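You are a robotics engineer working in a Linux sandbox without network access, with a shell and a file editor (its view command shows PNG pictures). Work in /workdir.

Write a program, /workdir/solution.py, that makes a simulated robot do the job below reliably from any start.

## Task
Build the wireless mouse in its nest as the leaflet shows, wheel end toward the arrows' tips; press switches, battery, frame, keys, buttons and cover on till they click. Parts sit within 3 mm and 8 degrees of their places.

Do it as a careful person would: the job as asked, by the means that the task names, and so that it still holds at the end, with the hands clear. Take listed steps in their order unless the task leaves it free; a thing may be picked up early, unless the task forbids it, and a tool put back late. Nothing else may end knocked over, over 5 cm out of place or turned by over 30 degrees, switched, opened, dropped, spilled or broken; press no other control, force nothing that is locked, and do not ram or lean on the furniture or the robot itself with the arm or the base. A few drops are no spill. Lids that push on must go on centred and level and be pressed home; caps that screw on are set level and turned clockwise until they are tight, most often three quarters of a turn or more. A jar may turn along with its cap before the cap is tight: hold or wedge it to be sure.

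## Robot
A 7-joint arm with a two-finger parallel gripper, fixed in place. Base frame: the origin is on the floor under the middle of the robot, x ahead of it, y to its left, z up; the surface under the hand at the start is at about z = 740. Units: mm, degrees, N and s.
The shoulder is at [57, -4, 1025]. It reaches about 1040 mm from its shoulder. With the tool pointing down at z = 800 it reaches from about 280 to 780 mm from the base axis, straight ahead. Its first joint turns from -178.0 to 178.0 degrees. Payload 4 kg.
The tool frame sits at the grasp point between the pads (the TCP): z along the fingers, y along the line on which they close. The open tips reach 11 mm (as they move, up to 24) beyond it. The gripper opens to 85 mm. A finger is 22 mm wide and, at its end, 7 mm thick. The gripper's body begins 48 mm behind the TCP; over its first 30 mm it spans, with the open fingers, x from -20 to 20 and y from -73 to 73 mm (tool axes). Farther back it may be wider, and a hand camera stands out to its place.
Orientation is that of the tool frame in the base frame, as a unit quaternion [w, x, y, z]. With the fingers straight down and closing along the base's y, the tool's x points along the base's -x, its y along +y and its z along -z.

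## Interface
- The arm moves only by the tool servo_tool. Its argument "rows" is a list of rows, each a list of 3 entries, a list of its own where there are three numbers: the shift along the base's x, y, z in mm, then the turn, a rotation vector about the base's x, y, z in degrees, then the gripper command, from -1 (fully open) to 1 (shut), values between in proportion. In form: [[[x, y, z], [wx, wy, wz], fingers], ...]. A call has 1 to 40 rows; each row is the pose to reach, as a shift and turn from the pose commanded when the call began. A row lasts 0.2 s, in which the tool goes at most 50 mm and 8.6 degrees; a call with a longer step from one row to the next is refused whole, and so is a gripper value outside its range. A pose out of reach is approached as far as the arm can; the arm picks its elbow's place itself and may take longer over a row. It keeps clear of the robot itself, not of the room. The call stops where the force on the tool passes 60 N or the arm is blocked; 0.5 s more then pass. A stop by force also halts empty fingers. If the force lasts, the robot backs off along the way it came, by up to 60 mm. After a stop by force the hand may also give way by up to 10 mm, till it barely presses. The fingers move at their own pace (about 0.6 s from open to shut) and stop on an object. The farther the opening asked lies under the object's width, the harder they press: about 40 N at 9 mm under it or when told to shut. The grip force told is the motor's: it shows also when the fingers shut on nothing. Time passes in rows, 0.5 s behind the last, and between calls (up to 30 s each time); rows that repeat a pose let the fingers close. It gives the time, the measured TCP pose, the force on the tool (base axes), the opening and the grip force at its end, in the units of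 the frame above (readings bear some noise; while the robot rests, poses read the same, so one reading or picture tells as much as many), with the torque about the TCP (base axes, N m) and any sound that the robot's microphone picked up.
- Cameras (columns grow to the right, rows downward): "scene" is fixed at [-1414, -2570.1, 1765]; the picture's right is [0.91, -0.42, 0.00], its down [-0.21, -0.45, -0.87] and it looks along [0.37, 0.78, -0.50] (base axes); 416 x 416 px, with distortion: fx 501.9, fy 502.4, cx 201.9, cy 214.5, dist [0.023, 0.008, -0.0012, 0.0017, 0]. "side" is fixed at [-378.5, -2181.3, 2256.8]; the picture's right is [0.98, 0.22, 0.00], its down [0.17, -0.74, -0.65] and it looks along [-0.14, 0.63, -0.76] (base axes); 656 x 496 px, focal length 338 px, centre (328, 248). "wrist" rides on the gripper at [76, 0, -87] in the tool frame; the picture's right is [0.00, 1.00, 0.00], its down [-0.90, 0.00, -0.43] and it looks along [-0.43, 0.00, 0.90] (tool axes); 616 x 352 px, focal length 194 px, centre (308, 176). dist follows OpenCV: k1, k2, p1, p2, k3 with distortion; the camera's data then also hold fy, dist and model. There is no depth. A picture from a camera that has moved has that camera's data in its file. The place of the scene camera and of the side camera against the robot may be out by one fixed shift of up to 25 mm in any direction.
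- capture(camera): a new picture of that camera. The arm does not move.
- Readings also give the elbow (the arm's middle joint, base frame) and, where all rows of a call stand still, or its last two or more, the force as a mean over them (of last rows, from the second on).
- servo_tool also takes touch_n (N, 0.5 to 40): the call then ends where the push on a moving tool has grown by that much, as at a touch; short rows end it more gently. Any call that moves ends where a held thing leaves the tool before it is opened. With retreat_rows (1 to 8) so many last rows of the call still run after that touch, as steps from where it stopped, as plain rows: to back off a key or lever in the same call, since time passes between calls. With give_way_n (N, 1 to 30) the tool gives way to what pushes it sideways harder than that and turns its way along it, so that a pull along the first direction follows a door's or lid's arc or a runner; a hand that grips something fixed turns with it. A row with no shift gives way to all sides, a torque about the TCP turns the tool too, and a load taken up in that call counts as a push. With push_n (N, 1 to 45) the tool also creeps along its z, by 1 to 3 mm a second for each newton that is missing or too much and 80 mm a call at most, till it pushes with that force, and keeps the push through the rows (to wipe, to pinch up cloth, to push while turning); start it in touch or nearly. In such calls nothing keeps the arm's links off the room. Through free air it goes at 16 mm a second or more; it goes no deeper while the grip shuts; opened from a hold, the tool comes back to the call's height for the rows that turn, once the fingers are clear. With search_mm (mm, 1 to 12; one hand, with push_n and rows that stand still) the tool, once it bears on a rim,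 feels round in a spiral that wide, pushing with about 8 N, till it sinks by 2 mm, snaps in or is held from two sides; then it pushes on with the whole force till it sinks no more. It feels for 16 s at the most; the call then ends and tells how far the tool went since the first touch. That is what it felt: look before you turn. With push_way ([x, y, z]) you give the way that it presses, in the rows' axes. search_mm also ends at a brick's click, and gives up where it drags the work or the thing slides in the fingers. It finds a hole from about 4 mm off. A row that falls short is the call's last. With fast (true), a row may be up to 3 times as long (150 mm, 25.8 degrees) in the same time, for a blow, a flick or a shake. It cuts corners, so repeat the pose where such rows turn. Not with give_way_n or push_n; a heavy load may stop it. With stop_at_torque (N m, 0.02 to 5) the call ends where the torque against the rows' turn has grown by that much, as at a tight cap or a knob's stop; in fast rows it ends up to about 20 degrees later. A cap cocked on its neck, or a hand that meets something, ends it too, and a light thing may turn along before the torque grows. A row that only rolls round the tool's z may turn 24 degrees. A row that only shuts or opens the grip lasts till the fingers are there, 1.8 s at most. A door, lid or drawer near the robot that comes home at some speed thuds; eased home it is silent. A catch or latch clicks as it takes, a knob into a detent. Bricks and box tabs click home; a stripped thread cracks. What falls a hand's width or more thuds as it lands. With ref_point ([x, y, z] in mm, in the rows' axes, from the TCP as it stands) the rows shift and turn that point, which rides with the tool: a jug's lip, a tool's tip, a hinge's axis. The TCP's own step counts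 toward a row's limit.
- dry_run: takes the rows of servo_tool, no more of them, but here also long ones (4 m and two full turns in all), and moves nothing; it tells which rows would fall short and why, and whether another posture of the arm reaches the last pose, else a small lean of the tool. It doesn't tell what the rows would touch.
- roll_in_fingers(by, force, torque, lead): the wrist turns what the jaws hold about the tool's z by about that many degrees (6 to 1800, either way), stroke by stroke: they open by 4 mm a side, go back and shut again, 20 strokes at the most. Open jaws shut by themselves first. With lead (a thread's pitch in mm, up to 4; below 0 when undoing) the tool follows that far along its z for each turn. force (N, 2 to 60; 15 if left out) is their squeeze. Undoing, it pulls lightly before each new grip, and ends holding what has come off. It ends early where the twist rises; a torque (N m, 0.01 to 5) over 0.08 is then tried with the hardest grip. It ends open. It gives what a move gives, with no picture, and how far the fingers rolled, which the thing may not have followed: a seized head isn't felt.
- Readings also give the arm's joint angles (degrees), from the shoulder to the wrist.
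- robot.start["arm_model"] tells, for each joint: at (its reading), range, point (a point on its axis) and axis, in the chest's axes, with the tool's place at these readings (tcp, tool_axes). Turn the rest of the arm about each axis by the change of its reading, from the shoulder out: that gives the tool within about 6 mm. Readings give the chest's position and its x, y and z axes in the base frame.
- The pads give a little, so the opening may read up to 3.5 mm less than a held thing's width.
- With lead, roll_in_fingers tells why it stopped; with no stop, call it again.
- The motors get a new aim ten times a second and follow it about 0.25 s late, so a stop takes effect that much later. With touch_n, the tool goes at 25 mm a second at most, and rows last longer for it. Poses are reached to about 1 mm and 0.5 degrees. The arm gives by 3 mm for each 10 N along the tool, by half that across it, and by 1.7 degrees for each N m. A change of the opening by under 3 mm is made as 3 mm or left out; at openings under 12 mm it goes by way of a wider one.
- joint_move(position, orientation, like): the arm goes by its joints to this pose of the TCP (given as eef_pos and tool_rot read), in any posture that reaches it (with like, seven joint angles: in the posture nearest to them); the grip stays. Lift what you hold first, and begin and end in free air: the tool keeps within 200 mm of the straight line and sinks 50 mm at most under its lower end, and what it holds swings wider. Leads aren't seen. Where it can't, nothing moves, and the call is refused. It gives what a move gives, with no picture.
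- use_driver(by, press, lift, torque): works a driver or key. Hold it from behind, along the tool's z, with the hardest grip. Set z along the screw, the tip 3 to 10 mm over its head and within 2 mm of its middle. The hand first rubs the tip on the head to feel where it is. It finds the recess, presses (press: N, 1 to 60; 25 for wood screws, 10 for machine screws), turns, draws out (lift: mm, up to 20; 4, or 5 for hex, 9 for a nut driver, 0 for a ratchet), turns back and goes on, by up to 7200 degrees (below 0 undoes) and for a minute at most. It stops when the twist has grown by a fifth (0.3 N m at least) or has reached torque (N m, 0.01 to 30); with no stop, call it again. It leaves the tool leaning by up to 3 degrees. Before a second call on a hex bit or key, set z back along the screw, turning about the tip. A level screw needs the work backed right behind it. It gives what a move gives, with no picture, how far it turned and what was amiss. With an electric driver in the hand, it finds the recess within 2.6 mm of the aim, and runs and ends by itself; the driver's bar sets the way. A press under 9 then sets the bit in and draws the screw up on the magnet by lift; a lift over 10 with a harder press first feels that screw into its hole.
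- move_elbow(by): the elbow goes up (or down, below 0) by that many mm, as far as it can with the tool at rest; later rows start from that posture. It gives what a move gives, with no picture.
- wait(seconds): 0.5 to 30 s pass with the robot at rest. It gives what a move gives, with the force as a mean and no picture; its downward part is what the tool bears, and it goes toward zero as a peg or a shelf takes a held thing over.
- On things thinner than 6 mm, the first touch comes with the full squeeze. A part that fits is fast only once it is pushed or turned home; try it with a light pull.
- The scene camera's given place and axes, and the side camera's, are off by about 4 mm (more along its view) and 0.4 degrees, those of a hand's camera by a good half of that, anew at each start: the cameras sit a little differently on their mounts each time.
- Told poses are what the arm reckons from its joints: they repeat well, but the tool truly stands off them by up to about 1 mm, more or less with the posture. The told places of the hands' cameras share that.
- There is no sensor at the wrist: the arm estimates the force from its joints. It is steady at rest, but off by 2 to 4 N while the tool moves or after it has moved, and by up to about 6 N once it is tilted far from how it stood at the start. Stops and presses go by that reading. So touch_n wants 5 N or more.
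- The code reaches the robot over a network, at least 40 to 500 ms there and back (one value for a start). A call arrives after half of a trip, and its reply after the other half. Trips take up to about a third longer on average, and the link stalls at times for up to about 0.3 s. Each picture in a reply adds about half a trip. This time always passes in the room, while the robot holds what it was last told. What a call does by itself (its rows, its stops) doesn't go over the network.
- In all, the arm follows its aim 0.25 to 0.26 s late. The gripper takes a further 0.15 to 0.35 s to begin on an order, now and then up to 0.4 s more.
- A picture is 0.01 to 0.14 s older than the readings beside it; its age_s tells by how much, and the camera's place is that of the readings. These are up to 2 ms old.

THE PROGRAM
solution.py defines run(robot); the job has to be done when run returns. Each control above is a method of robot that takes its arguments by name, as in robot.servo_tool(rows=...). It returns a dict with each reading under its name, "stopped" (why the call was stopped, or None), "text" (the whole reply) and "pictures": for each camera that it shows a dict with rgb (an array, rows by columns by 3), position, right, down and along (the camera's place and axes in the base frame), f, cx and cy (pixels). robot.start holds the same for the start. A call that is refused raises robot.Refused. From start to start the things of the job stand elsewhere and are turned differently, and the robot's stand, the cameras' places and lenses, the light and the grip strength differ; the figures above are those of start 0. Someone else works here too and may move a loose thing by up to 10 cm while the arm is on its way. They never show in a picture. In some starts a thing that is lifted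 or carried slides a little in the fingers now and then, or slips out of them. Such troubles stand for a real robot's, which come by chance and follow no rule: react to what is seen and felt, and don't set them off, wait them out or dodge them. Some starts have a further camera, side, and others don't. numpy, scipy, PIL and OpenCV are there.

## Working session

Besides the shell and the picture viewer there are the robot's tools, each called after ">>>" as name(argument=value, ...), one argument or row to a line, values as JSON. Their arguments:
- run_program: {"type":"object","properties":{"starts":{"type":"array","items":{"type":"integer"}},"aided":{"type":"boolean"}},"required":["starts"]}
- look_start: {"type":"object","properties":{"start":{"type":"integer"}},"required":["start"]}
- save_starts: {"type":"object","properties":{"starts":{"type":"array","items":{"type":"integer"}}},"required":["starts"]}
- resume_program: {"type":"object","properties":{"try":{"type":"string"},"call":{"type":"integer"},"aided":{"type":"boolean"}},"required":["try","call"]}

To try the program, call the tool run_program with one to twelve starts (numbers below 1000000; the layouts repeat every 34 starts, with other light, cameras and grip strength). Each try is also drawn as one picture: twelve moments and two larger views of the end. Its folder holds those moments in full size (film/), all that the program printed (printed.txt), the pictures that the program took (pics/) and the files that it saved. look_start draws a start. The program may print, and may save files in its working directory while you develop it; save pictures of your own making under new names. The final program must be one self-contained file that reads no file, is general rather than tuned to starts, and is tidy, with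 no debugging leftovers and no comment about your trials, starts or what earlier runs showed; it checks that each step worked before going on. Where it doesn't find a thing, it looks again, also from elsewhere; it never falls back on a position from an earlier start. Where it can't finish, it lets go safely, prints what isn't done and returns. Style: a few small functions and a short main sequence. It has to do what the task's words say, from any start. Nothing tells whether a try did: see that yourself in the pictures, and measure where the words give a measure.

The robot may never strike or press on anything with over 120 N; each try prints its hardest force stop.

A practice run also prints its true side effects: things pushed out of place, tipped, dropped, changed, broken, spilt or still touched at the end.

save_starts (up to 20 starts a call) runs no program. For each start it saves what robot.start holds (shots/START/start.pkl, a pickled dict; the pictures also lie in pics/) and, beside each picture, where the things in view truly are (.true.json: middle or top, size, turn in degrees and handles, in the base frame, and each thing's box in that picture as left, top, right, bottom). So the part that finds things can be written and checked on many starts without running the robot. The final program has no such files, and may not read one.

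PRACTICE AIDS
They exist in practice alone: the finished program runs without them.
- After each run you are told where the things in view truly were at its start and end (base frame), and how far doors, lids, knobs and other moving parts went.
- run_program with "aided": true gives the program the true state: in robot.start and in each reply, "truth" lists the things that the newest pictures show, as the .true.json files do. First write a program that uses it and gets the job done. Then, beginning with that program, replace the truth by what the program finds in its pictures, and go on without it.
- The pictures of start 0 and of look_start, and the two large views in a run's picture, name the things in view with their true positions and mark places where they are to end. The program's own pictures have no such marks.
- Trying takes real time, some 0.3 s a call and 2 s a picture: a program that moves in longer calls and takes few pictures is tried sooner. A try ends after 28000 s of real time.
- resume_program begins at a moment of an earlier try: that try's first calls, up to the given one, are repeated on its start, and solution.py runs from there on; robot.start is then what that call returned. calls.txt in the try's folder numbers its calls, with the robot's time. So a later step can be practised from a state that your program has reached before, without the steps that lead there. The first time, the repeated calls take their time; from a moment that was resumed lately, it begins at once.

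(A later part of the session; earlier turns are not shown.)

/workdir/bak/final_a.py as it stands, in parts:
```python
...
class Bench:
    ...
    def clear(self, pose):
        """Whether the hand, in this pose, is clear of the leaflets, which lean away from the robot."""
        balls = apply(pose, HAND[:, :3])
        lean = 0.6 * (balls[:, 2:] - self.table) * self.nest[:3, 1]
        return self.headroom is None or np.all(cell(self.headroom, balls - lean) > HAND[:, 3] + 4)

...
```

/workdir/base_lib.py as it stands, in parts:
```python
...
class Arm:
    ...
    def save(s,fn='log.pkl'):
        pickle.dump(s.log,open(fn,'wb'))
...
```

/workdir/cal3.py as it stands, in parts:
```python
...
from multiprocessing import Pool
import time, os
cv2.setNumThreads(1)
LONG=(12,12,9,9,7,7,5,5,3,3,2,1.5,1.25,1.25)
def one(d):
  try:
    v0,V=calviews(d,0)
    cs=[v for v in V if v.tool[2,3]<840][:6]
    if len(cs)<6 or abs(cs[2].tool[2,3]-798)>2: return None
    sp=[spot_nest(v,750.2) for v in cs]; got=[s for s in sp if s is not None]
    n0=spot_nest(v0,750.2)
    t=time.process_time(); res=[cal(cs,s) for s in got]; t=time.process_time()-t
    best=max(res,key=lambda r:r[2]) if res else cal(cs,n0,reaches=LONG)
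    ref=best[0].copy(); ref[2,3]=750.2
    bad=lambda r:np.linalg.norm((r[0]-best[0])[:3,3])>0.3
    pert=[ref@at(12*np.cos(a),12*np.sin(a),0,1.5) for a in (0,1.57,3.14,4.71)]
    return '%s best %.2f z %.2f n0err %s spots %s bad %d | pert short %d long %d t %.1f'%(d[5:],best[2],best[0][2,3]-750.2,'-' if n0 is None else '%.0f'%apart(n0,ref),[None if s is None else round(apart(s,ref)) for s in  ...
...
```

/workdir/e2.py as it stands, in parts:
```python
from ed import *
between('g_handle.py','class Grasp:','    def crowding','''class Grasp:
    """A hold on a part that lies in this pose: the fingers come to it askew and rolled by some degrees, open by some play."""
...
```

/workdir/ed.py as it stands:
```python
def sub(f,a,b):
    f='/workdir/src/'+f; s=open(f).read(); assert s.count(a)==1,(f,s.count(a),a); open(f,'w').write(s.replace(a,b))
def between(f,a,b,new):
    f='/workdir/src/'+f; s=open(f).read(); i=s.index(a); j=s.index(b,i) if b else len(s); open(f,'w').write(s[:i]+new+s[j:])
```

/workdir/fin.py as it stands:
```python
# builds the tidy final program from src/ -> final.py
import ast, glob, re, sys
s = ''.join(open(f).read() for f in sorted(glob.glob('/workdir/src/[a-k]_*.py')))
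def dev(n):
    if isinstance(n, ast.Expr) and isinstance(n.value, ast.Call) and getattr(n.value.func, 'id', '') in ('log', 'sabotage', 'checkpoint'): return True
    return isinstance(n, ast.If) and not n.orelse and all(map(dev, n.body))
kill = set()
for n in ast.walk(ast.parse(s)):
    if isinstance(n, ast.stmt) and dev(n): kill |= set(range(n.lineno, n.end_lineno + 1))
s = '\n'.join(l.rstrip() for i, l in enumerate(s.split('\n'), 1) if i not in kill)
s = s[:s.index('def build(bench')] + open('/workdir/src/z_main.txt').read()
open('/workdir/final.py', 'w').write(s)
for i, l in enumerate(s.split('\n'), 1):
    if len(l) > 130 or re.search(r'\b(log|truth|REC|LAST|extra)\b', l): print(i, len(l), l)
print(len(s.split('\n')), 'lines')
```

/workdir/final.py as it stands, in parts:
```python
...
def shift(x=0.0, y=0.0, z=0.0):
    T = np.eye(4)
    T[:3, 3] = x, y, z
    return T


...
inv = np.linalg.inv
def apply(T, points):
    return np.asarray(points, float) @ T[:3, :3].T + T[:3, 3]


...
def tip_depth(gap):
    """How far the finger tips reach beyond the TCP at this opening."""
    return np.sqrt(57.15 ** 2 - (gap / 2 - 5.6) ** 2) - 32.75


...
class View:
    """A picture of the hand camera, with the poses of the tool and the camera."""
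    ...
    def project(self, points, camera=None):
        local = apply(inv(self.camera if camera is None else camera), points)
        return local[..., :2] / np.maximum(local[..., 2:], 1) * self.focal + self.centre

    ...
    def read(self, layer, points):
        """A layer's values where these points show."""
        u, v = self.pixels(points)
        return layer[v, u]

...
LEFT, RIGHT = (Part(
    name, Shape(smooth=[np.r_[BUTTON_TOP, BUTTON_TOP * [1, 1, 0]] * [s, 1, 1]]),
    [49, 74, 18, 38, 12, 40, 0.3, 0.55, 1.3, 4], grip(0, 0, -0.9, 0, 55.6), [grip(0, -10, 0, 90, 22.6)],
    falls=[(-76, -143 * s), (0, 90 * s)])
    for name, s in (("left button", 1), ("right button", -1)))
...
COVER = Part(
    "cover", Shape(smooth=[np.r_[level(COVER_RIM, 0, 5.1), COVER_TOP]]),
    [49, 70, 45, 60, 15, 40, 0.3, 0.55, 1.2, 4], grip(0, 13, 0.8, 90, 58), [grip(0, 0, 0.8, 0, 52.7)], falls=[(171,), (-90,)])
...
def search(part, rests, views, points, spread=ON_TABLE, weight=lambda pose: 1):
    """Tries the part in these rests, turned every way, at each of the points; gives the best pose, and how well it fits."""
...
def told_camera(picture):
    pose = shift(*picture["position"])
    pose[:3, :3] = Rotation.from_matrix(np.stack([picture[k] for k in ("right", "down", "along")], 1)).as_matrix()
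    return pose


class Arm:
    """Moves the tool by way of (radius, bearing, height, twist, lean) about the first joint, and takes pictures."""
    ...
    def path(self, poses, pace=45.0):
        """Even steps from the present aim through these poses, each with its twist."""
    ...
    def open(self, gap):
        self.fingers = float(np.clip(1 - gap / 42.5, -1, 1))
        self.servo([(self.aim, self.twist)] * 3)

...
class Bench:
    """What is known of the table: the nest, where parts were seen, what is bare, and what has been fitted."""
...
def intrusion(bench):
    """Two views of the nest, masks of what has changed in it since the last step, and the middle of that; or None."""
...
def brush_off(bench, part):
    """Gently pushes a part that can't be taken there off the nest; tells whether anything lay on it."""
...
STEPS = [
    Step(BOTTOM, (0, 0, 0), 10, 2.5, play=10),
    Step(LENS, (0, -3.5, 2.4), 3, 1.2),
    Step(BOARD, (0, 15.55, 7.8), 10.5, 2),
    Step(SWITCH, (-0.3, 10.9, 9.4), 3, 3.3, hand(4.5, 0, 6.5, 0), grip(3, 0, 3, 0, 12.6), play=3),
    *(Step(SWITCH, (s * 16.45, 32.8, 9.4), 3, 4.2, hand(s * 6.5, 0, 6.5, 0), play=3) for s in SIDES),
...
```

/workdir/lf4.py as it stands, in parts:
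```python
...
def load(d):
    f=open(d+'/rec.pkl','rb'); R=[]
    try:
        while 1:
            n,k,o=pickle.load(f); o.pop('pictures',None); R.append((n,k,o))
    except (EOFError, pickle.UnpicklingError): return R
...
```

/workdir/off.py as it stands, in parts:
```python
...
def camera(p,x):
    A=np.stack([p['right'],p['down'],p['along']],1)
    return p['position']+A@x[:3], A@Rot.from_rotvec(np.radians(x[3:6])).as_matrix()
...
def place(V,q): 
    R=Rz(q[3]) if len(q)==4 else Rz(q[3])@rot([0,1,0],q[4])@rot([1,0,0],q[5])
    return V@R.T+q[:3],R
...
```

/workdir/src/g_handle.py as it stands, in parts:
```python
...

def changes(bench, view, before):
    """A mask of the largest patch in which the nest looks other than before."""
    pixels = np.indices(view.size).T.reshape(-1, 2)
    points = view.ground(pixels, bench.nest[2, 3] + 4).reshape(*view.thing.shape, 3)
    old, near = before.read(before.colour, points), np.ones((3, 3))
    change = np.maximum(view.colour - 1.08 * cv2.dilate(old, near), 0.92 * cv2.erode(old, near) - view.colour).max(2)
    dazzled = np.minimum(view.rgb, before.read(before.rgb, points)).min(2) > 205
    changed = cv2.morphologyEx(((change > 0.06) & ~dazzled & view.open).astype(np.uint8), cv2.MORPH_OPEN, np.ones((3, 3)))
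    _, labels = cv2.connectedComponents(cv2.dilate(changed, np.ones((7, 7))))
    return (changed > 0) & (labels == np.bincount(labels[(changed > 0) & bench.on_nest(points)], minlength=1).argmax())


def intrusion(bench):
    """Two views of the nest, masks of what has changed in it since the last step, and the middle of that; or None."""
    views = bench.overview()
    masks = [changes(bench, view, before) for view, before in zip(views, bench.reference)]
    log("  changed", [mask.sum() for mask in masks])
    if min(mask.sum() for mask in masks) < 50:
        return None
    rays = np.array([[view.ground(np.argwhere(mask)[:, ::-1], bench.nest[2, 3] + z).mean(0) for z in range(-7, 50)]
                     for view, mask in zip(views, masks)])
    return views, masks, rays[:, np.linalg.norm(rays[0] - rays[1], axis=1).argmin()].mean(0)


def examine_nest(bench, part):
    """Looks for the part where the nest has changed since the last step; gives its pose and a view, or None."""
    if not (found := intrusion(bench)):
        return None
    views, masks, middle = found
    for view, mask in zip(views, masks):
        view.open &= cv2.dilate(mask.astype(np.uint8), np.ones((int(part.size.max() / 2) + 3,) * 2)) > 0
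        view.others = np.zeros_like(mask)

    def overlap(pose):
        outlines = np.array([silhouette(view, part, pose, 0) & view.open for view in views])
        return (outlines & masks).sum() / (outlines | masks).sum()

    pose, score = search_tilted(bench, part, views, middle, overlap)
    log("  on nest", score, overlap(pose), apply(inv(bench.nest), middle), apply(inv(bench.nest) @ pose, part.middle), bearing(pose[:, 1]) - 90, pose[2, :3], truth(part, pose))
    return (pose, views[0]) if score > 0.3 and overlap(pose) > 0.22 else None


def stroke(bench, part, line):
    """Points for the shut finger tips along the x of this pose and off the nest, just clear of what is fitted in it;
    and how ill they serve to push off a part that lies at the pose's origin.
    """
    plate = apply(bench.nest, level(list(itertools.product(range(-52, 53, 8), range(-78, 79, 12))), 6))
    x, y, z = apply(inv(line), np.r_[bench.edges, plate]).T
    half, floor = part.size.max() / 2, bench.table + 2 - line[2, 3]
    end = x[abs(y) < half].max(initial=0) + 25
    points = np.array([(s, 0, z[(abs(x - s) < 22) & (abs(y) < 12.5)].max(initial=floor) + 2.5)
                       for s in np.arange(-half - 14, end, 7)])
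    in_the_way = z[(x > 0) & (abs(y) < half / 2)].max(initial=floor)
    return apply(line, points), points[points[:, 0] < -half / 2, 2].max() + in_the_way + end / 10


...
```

View /workdir/runs/066_start256/film.png

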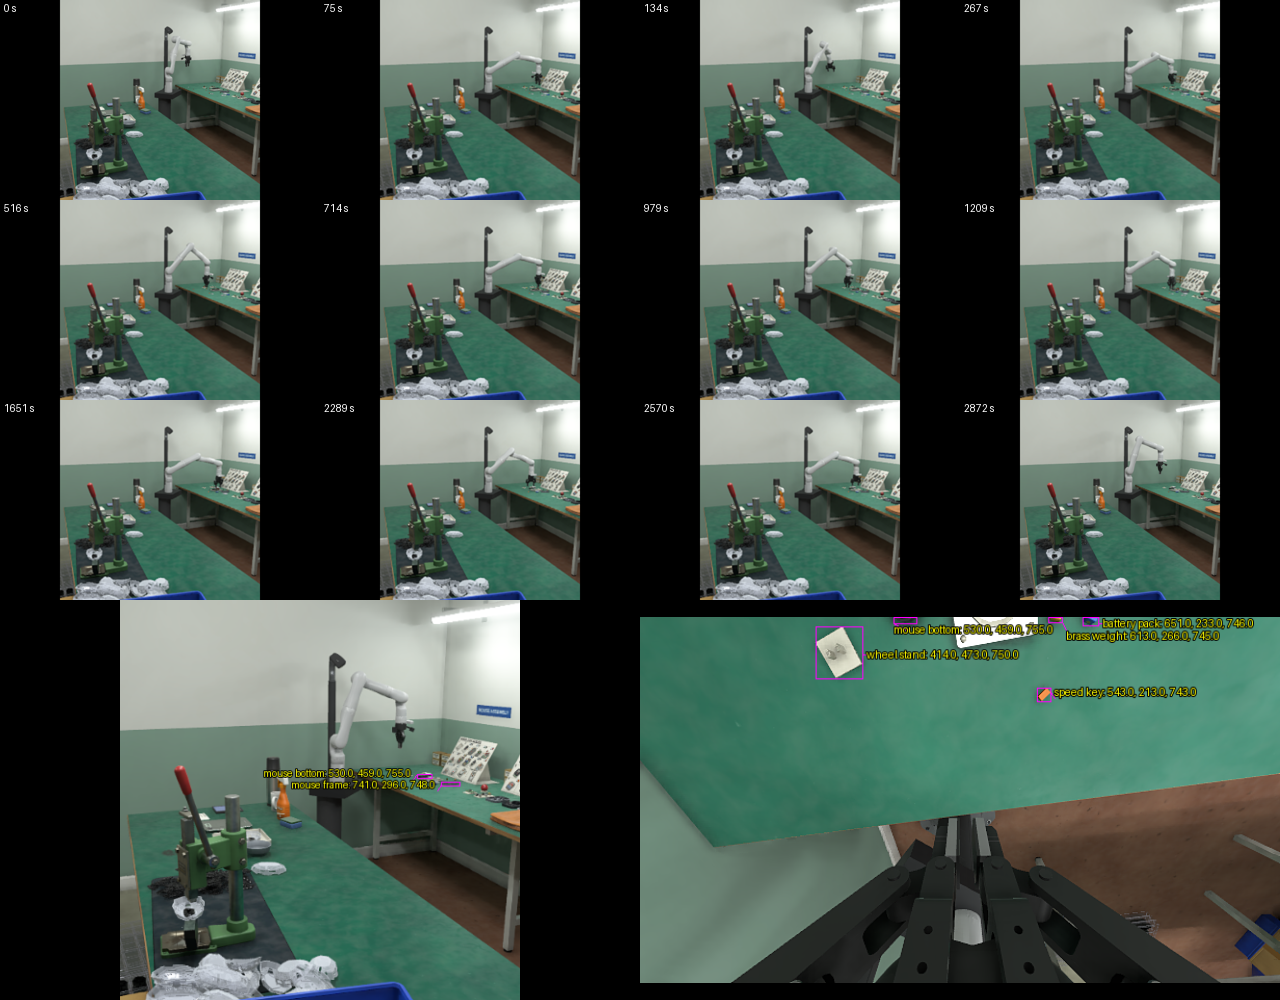

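```bash
cd /workdir && cat > q8.py <<'F'
import json,pickle,numpy as np,cv2,sys
from PIL import Image
import final as S
np.set_printoptions(suppress=True,precision=1,linewidth=200)
sys.modules['solution']=S
class U(pickle.Unpickler):
    def find_class(s,m,n):
        try: return super().find_class(m,n)
        except Exception: return getattr(S,n)
k,a,b=U(open('runs/065_start256/ck_1299.pkl','rb')).load()
arm=S.Arm.__new__(S.Arm); vars(arm).update(a); bench=S.Bench(arm); vars(bench).update(b); bench.fitted=S.STEPS[:k]
import glob,os
d='runs/064_start256'
caps=[int(l.split()[0]) for l in open(d+'/calls.txt') if 'capture' in l]
ps=dict(zip(caps,sorted(glob.glob(d+'/pics/*_wrist.png'),key=lambda p:int(os.path.basename(p).split('_')[0]))[1:]))
def view(c):
    j=json.load(open(ps[c][:-3]+'json')); j['rgb']=np.asarray(Image.open(ps[c]).convert('RGB'))
    return S.View(j,S.shift(*-np.median(arm.offsets,0))@S.told_camera(j)@S.inv(S.MOUNT),arm.mount,85)
bench.reference=[view(821),view(823)]; V=[view(870),view(872)]; bench.overview=lambda:V
rec=[]
arm.go=lambda *a,**k:None; arm.open=lambda g:None; bench.travel=lambda p:None
arm.feel=lambda p,*a,**k:rec.append(p) or False; arm.path=lambda P:P; arm.servo=lambda P,**k:rec.extend(P)
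print(S.apply(S.inv(bench.nest),S.intrusion(bench)[2]), 'true', S.apply(S.inv(bench.nest),[604,305,770]))
im=V[1].rgb.astype(np.uint8).copy()
for col in ((255,0,0),(0,0,255),(255,255,0)):
    rec.clear(); print(S.brush_off(bench,S.COVER)); tips=np.array([S.apply(t,[0,0,S.tip_depth(0)]) for t in rec])
    print(S.apply(S.inv(bench.nest),tips)[::3].tolist().__repr__()[:0], np.round(S.apply(S.inv(bench.nest),tips)[::4]).tolist())
    px=V[1].project(tips).astype(np.int32); cv2.polylines(im,[px],False,col,1); cv2.circle(im,tuple(px[0].tolist()),3,col,-1)
Image.fromarray(im).resize((1232,704),Image.LANCZOS).save('v/q8.png')
F
python q8.py
```

```text
[ 21.8 -36.9   9. ] true [ 41.3 -41.7  19.7]
True
 [[-21.0, -37.0, 22.0], [7.0, -37.0, 22.0], [35.0, -37.0, 22.0], [63.0, -37.0, 9.0]]
True
 [[-16.0, -58.0, 22.0], [9.0, -44.0, 22.0], [33.0, -30.0, 22.0], [57.0, -16.0, 9.0], [81.0, -2.0, -5.0]]
True
 [[65.0, -37.0, 9.0], [37.0, -37.0, 22.0], [9.0, -37.0, 22.0], [-19.0, -37.0, 22.0], [-47.0, -37.0, 22.0], [-75.0, -37.0, -5.0]]
```

View /workdir/v/q8.png

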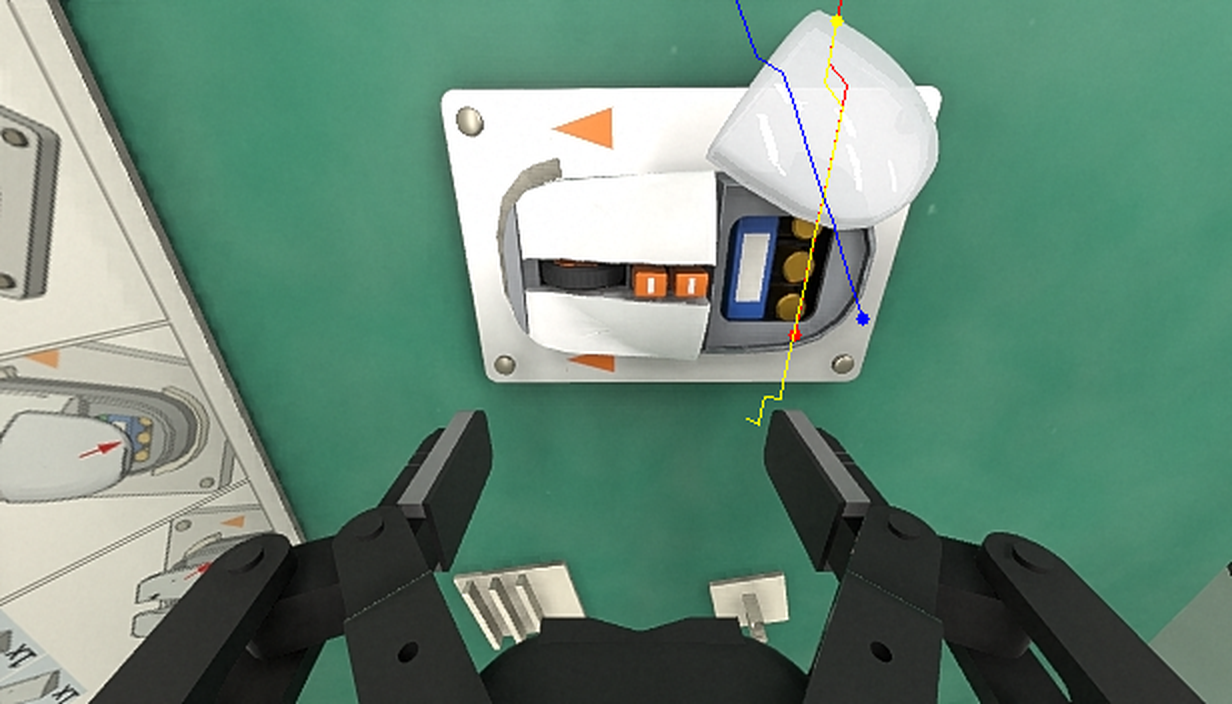

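```bash
cd /workdir && python - <<'F'
from ed import *
sub('g_handle.py','in_the_way + end / 10','in_the_way + end / 3')
sub('g_handle.py','''def changes(bench, view, before):
    """A mask of the largest patch in which the nest looks other than before."""''','''def changes(bench, part, view, before):
    """A mask of the largest patch in which the nest looks other than before; a white part doesn't show on the plate."""''')
sub('g_handle.py','cv2.dilate(changed, np.ones((7, 7)))','cv2.dilate(changed, np.ones((31 if part in (LEFT, RIGHT, COVER) else 7,) * 2))')
sub('g_handle.py','def intrusion(bench):','def intrusion(bench, part):')
sub('g_handle.py','changes(bench, view, before) for','changes(bench, part, view, before) for')
s=open('/workdir/src/g_handle.py').read().replace('intrusion(bench))','intrusion(bench, part))'); open('/workdir/src/g_handle.py','w').write(s)
F
python fin.py; python - <<'F'
s=open('/workdir/q8.py').read()
s=s[:s.index('print(S.apply(S.inv(bench.nest),S.intr')]
s+='''
import time
ims=[]
for part in (S.LENS,S.COVER):
    views,masks,mid=S.intrusion(bench,part); print(part.name,S.apply(S.inv(bench.nest),mid))
    ims.append(np.hstack([np.where(m[...,None],v.rgb*[1,.4,.4],v.rgb)[:220,100:500] for v,m in zip(views,masks)]))
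t=time.time(); f=S.examine_nest(bench,S.COVER); print(time.time()-t)
if f:
    print(S.apply(f[0],S.COVER.middle),f[0][2,:3])
    row=[]
    for v in V:
        im=v.rgb.astype(np.uint8).copy(); cv2.polylines(im,[cv2.convexHull(v.project(S.apply(f[0],S.COVER.shape.corners)).astype(np.int32))],True,(255,0,0)); row.append(im[:220,100:500])
    ims.append(np.hstack(row))
Image.fromarray(np.vstack(ims).astype(np.uint8)).save('v/q8.png')
'''
open('/workdir/q9.py','w').write(s)
F
python q9.py
```

```text
1590 lines
lens [ 21.8 -36.9   9. ]
cover [ 40.9 -36.2  14. ]
23.775158882141113
[604.4 305.4 769.5] [-0.5 -0.3  0.8]
```

View /workdir/v/q8.png

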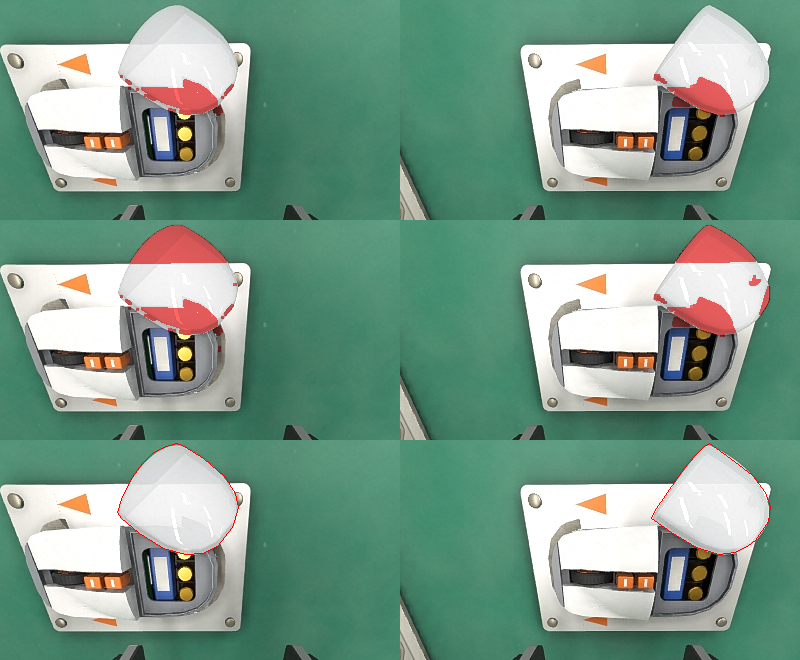

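```bash
cd /workdir; cat > q10.py <<'F'
import json,pickle,numpy as np,cv2,sys,glob,re
from multiprocessing import Pool
import final as S
np.set_printoptions(suppress=True,precision=0,linewidth=200)
sys.modules['solution']=S
NM={S.LEFT:'left mouse button',S.RIGHT:'right mouse button',S.COVER:'palm cover'}
def one(d):
    cks=sorted(int(re.search(r'ck_(\d+)',f).group(1)) for f in glob.glob(d+'/ck_*')); out=[]
    f=open(d+'/rec.pkl','rb'); n=-1; bench=None; prev=None; seen=[]
    while True:
        try: name,kw,r=pickle.load(f)
        except EOFError: break
        n+=1
        if n in cks:
            k,a,b=pickle.load(open(d+'/ck_%d.pkl'%n,'rb')); bench=None
            if k>=14:
                arm=S.Arm.__new__(S.Arm); vars(arm).update(a); bench=S.Bench(arm); vars(bench).update(b); part=S.STEPS[k].part
                bench.reference=[S.View.__new__(S.View) for _ in range(2)]
                for q,o in zip(bench.reference,b['reference']): vars(q).update(o); q.rgb=q.rgb.astype(np.float32); q.colour=q.colour.astype(np.float32)
        if name!='capture' or bench is None: continue
        p=r['pictures']['wrist']; near=lambda p,i:np.linalg.norm(bench.reference[i].camera[:3,3]-p['position'])<7
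        if prev is not None and near(prev,0) and near(p,1):
            T=[t for t in r['truth'] if t['name']==NM[part]]
            c=S.apply(S.inv(bench.nest),T[0]['centre']) if T else np.array([999,999,0])
            if all(np.linalg.norm(c-o)>4 for o in seen) and np.linalg.norm(c[:2]-S.STEPS[k].place[:2,3])>3:
                seen.append(c)
                V=[S.View(q,S.shift(*-np.median(arm.offsets,0))@S.told_camera(q)@S.inv(S.MOUNT),arm.mount,85) for q in (prev,p)]; bench.overview=lambda:V
                e=[]
                for w in (S.LENS,part):
                    g=S.intrusion(bench,w); e.append(np.nan if g is None else np.linalg.norm((S.apply(S.inv(bench.nest),g[2])-c)[:2]))
                out.append((d[9:],n,part.name,c,e))
        prev=p
    return out
if __name__=='__main__':
  with Pool(2) as p: A=sum(p.map(one,sorted(glob.glob('runs/065*'))),[])
  E=np.array([a[4] for a in A]); on=np.array([abs(a[3][0])<70 and abs(a[3][1])<95 for a in A])
  print(len(A),on.sum(),'on/at nest: median',np.nanmedian(E[on],0).round(1).tolist(),'>10mm',(E[on]>10).sum(0),'none',np.isnan(E[on]).sum(0),'| off nest, patch reported',(~np.isnan(E[~on])).sum(0))
  for a in A:
    if abs(np.nan_to_num(a[4][0],nan=-9)-np.nan_to_num(a[4][1],nan=-9))>3: print(*a[:4],np.array(a[4]))
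  pickle.dump(A,open('q10.pkl','wb'))
F
time timeout 570 python q10.py
```

```text
45 20 on/at nest: median [6.6, 6.6] >10mm [4 3] none [2 2] | off nest, patch reported [1 2]
start12 1688 cover [60.  6.  6.] [15. 34.]
start249 1159 cover [50. -2. 15.] [14.  8.]
start255 813 left button [-33. 147.  -9.] [ nan 145.]
start255 1766 cover [-67.  34.   6.] [11. 51.]
real	0m24.821s
user	0m40.595s
sys	0m4.503s
```

```bash
cd /workdir && ls && ls src bak
```

```text
P5.pkl
P5b.pkl
P5c.pkl
P5d.pkl
P5e.pkl
__pycache__
bak
base_lib.py
bd.py
c1.py
c10.py
c11.py
c12.py
c13.py
c2.py
c3.py
c4.py
c5.py
c6.py
c7.py
c8.py
c9.py
cal.py
cal2.py
cal3.py
cal3.txt
chk.sh
d1.py
e1.py
e2.py
ed.py
endm.py
ev.py
fin.py
final.py
gb.py
gb2.py
gb3.py
inner.py
ld.py
leaflets.json
lf1.py
lf2.py
lf3.py
lf4.py
lf5.py
lf6.py
lfd.py
lft.py
m1.py
m2.py
m3.py
m4.py
m5.py
mk.sh
o.sh
off.py
p1.py
p2.py
p3.py
p4.py
p5.py
p6.py
pics
q1.py
q10.pkl
q10.py
q2.py
q3.pkl
q3.py
q4.pkl
q4.py
q5.py
q6.py
q7.py
q8.py
q9.py
r1.pkl
r2.pkl
rim.py
rl.py
runs
s.py
shots
show_true.py
solution.py
sq.py
src
start0
t1.py
t10.py
t2.py
t3.py
t4.py
t5.py
t6.py
t7.py
t8.py
t9.py
tl.py
u1.py
u10.py
u11.py
u12.py
u13.py
u2.py
u3.py
u4.py
u5.py
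u6.py
u7.py
u8.py
u9.py
v
vt.py
w1.py
w10.py
w11.py
w12.py
w13.py
w2.py
w3.pkl
w3.py
w4.pkl
w4.py
w5.py
w6.py
w7.py
w8.py
w9.py
bak:
final_a.py
final_b.py
final_c.py
final_d.py
src_022
src_023
src_027
src_034
src_036
src_038
src_039
src_042
src_043
src_047
src_049
src_051
src_055
src_058
src_064

src:
a_geo.py
b_shapes.py
c_view.py
d_parts.py
dev.py
e_arm.py
f_bench.py
g_handle.py
h_fit.py
x_board.py
x_brush.py
x_btn.py
x_dyn.py
x_far.py
x_flip.py
x_grip.py
x_high.py
x_lost.py
x_plate.py
x_probe.py
x_search.py
x_skew.py
x_survey.py
x_top.py
x_unw.py
z_main.txt
```

```bash
cd /workdir && diff -r src bak/src_064; cat q10.py; cat q9.py
```

```text
diff -r src/f_bench.py bak/src_064/f_bench.py
57d56
<         self.brushed = []       # poses from which it has tried to push a part off the nest
diff -r src/g_handle.py bak/src_064/g_handle.py
6d5
< CREAM = 17      # the hue under which a pale thing is a stand, and no part
35c34
<     """Whether the part's own colour, or the wheel's dark tread, shows where it would be in this pose."""
---
>     """Whether a brightly coloured part's own colour, or the wheel's dark tread, shows where it would be in this pose."""
37,38d35
<     if len(u) < 10:
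<         return False
40,42c37,38
<         return np.mean(view.colour[v, u, 1] < 0.7) > 0.2
<     signs, pale = view.signs(u, v, pose[2, 3] + 6), part.signs[0, 3, 1] < 1
<     return part is BOARD or (signs[2] > CREAM if pale else part.resembles(signs))
---
>         return np.sum(view.colour[v, u, 1] < 0.7) > 0.2 * len(u)
>     return part.signs[0, 3, 1] < 1 or len(u) > 9 and part.resembles(view.signs(u, v, pose[2, 3] + 6))
92,93c88
<     reach = np.inf if part.large and cell(bench.ever_bare, point) else 110
<     disturbed = part.rests[1:] and any(kind is part and np.linalg.norm(point - left) < reach for kind, left in bench.left)
---
>     disturbed = part.rests[1:] and any(kind is part and np.linalg.norm(point - left) < 110 for kind, left in bench.left)
102c97
<         if reason == "new" and part.large and score < 0.55 and len(points) > 150:
---
>         if reason == "new" and part.large and score < 0.4 and len(points) > 150:
142,143c137,138
< def changes(bench, part, view, before):
<     """A mask of the largest patch in which the nest looks other than before; a white part doesn't show on the plate."""
---
> def changes(bench, view, before):
>     """A mask of the largest patch in which the nest looks other than before."""
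150c145
<     _, labels = cv2.connectedComponents(cv2.dilate(changed, np.ones((31 if part in (LEFT, RIGHT, COVER) else 7,) * 2)))
---
>     _, labels = cv2.connectedComponents(cv2.dilate(changed, np.ones((7, 7))))
154,155c149,150
< def intrusion(bench, part):
<     """Two views of the nest, masks of what has changed in it since the last step, and the middle of that; or None."""
---
> def examine_nest(bench, part):
>     """Looks for the part where the nest has changed since the last step; gives its pose and a view, or None."""
157c152
<     masks = [changes(bench, part, view, before) for view, before in zip(views, bench.reference)]
---
>     masks = [changes(bench, view, before) for view, before in zip(views, bench.reference)]
163,170c158
<     return views, masks, rays[:, np.linalg.norm(rays[0] - rays[1], axis=1).argmin()].mean(0)
< 
< 
< def examine_nest(bench, part):
<     """Looks for the part where the nest has changed since the last step; gives its pose and a view, or None."""
<     if not (found := intrusion(bench, part)):
<         return None
<     views, masks, middle = found
---
>     middle = rays[:, np.linalg.norm(rays[0] - rays[1], axis=1).argmin()].mean(0)
184,225d171
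< def stroke(bench, part, line):
<     """Points for the shut finger tips along the x of this pose and off the nest, just clear of what is fitted in it;
<     and how ill they serve to push off a part that lies at the pose's origin.
<     """
<     plate = apply(bench.nest, level(list(itertools.product(range(-52, 53, 8), range(-78, 79, 12))), 6))
<     x, y, z = apply(inv(line), np.r_[bench.edges, plate]).T
<     half, floor = part.size.max() / 2, bench.table + 2 - line[2, 3]
<     end = x[abs(y) < half].max(initial=0) + 25
<     points = np.array([(s, 0, z[(abs(x - s) < 22) & (abs(y) < 12.5)].max(initial=floor) + 2.5)
<                        for s in np.arange(-half - 14, end, 7)])
<     in_the_way = z[(x > 0) & (abs(y) < half / 2)].max(initial=floor)
<     return apply(line, points), points[points[:, 0] < -half / 2, 2].max() + in_the_way + end / 3
< 
< 
< def brush_off(bench, part):
<     """Gently pushes a part that can't be taken there off the nest; tells whether anything lay on it."""
<     if not (found := intrusion(bench, part)):
<         return False
<     arm, ways = bench.arm, []
<     for heading, side, turned in itertools.product(range(0, 360, 30), (0, -6, 6, -12, 12), (90, -90)):
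<         line = at(*found[2], bearing(bench.nest[:3, 0]) + heading) @ shift(y=side)
<         points, cost = stroke(bench, part, line)
<         tools = [hand(*point, bearing(line[:3, 0]) + turned) @ shift(z=-tip_depth(0)) for point in points]
<         repeats = sum(np.linalg.norm((tools[0] - old)[:2, 3]) < 20 for old in bench.brushed)
<         if bench.allows(tools[0], 0, 15) and bench.allows(tools[-1], 0, 15):
<             ways.append((cost + abs(side) / 2 + abs(arm.polar(tools[0])[3]) / 90 + 20 * repeats, tools))
<     if not ways:
<         return False
<     cost, tools = min(ways, key=lambda way: way[0])
<     log("  BRUSH", cost, apply(inv(bench.nest), found[2]), [apply(inv(bench.nest) @ t, [0, 0, tip_depth(0)]) for t in (tools[0], tools[len(tools) // 3], tools[-1])])
<     bench.brushed.append(tools[0])
<     above = raised(tools[0], bench.nest[2, 3] + 95 - tools[0][2, 3])
<     arm.go(raised(arm.aim, 40))
<     arm.open(0)
<     bench.travel(above)
<     if not arm.feel(tools[0], 6, pace=4):
<         arm.servo(arm.path(tools[1:]), touch_n=12)
<     log("   brushed to", apply(inv(bench.nest) @ arm.tool, [0, 0, tip_depth(0)]), arm.reading["stopped"])
<     arm.go(raised(arm.aim, (above - arm.aim)[2, 3]), pace=8)
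<     return True
< 
< 
252,253d197
<     if len(bench.brushed) < 2 * PATIENCE and brush_off(bench, part):
<         raise Trouble("it lay askew on the nest")
diff -r src/h_fit.py bak/src_064/h_fit.py
162,166c162
<         grasp = easiest(bench, view, part, pose, moving_holds(part, pose, 30), range(-45, 46, 15))
<         misses = sum(bench.on_nest(tool[:3, 3]) for tool in bench.failed) - len(bench.brushed)
<         if part.large and (not grasp or misses > 2 * PATIENCE) and brush_off(bench, part):
<             raise Trouble("it lay askew on the nest")
<         take(bench, grasp, view)
---
>         take(bench, easiest(bench, view, part, pose, moving_holds(part, pose, 30), range(-45, 46, 15)), view)
173c169
<     bench.failed, bench.brushed = [], []
---
>     bench.failed = []
Only in src: x_brush.py
import json,pickle,numpy as np,cv2,sys,glob,re
from multiprocessing import Pool
import final as S
np.set_printoptions(suppress=True,precision=0,linewidth=200)
sys.modules['solution']=S
NM={S.LEFT:'left mouse button',S.RIGHT:'right mouse button',S.COVER:'palm cover'}
def one(d):
    cks=sorted(int(re.search(r'ck_(\d+)',f).group(1)) for f in glob.glob(d+'/ck_*')); out=[]
    f=open(d+'/rec.pkl','rb'); n=-1; bench=None; prev=None; seen=[]
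    while True:
        try: name,kw,r=pickle.load(f)
        except EOFError: break
        n+=1
        if n in cks:
            k,a,b=pickle.load(open(d+'/ck_%d.pkl'%n,'rb')); bench=None
            if k>=14:
                arm=S.Arm.__new__(S.Arm); vars(arm).update(a); bench=S.Bench(arm); vars(bench).update(b); part=S.STEPS[k].part
                bench.reference=[S.View.__new__(S.View) for _ in range(2)]
                for q,o in zip(bench.reference,b['reference']): vars(q).update(o); q.rgb=q.rgb.astype(np.float32); q.colour=q.colour.astype(np.float32)
        if name!='capture' or bench is None: continue
        p=r['pictures']['wrist']; near=lambda p,i:np.linalg.norm(bench.reference[i].camera[:3,3]-p['position'])<7
        if prev is not None and near(prev,0) and near(p,1):
            T=[t for t in r['truth'] if t['name']==NM[part]]
            c=S.apply(S.inv(bench.nest),T[0]['centre']) if T else np.array([999,999,0])
            if all(np.linalg.norm(c-o)>4 for o in seen) and np.linalg.norm(c[:2]-S.STEPS[k].place[:2,3])>3:
                seen.append(c)
                V=[S.View(q,S.shift(*-np.median(arm.offsets,0))@S.told_camera(q)@S.inv(S.MOUNT),arm.mount,85) for q in (prev,p)]; bench.overview=lambda:V
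                e=[]
                for w in (S.LENS,part):
                    g=S.intrusion(bench,w); e.append(np.nan if g is None else np.linalg.norm((S.apply(S.inv(bench.nest),g[2])-c)[:2]))
                out.append((d[9:],n,part.name,c,e))
        prev=p
    return out
if __name__=='__main__':
  with Pool(2) as p: A=sum(p.map(one,sorted(glob.glob('runs/065*'))),[])
  E=np.array([a[4] for a in A]); on=np.array([abs(a[3][0])<70 and abs(a[3][1])<95 for a in A])
  print(len(A),on.sum(),'on/at nest: median',np.nanmedian(E[on],0).round(1).tolist(),'>10mm',(E[on]>10).sum(0),'none',np.isnan(E[on]).sum(0),'| off nest, patch reported',(~np.isnan(E[~on])).sum(0))
  for a in A:
    if abs(np.nan_to_num(a[4][0],nan=-9)-np.nan_to_num(a[4][1],nan=-9))>3: print(*a[:4],np.array(a[4]))
  pickle.dump(A,open('q10.pkl','wb'))
import json,pickle,numpy as np,cv2,sys
from PIL import Image
import final as S
np.set_printoptions(suppress=True,precision=1,linewidth=200)
sys.modules['solution']=S
class U(pickle.Unpickler):
    def find_class(s,m,n):
        try: return super().find_class(m,n)
        except Exception: return getattr(S,n)
k,a,b=U(open('runs/065_start256/ck_1299.pkl','rb')).load()
arm=S.Arm.__new__(S.Arm); vars(arm).update(a); bench=S.Bench(arm); vars(bench).update(b); bench.fitted=S.STEPS[:k]
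import glob,os
d='runs/064_start256'
caps=[int(l.split()[0]) for l in open(d+'/calls.txt') if 'capture' in l]
ps=dict(zip(caps,sorted(glob.glob(d+'/pics/*_wrist.png'),key=lambda p:int(os.path.basename(p).split('_')[0]))[1:]))
def view(c):
    j=json.load(open(ps[c][:-3]+'json')); j['rgb']=np.asarray(Image.open(ps[c]).convert('RGB'))
    return S.View(j,S.shift(*-np.median(arm.offsets,0))@S.told_camera(j)@S.inv(S.MOUNT),arm.mount,85)
bench.reference=[view(821),view(823)]; V=[view(870),view(872)]; bench.overview=lambda:V
rec=[]
arm.go=lambda *a,**k:None; arm.open=lambda g:None; bench.travel=lambda p:None
arm.feel=lambda p,*a,**k:rec.append(p) or False; arm.path=lambda P:P; arm.servo=lambda P,**k:rec.extend(P)

import time
ims=[]
for part in (S.LENS,S.COVER):
    views,masks,mid=S.intrusion(bench,part); print(part.name,S.apply(S.inv(bench.nest),mid))
    ims.append(np.hstack([np.where(m[...,None],v.rgb*[1,.4,.4],v.rgb)[:220,100:500] for v,m in zip(views,masks)]))
t=time.time(); f=S.examine_nest(bench,S.COVER); print(time.time()-t)
if f:
    print(S.apply(f[0],S.COVER.middle),f[0][2,:3])
    row=[]
    for v in V:
        im=v.rgb.astype(np.uint8).copy(); cv2.polylines(im,[cv2.convexHull(v.project(S.apply(f[0],S.COVER.shape.corners)).astype(np.int32))],True,(255,0,0)); row.append(im[:220,100:500])
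    ims.append(np.hstack(row))
Image.fromarray(np.vstack(ims).astype(np.uint8)).save('v/q8.png')
```

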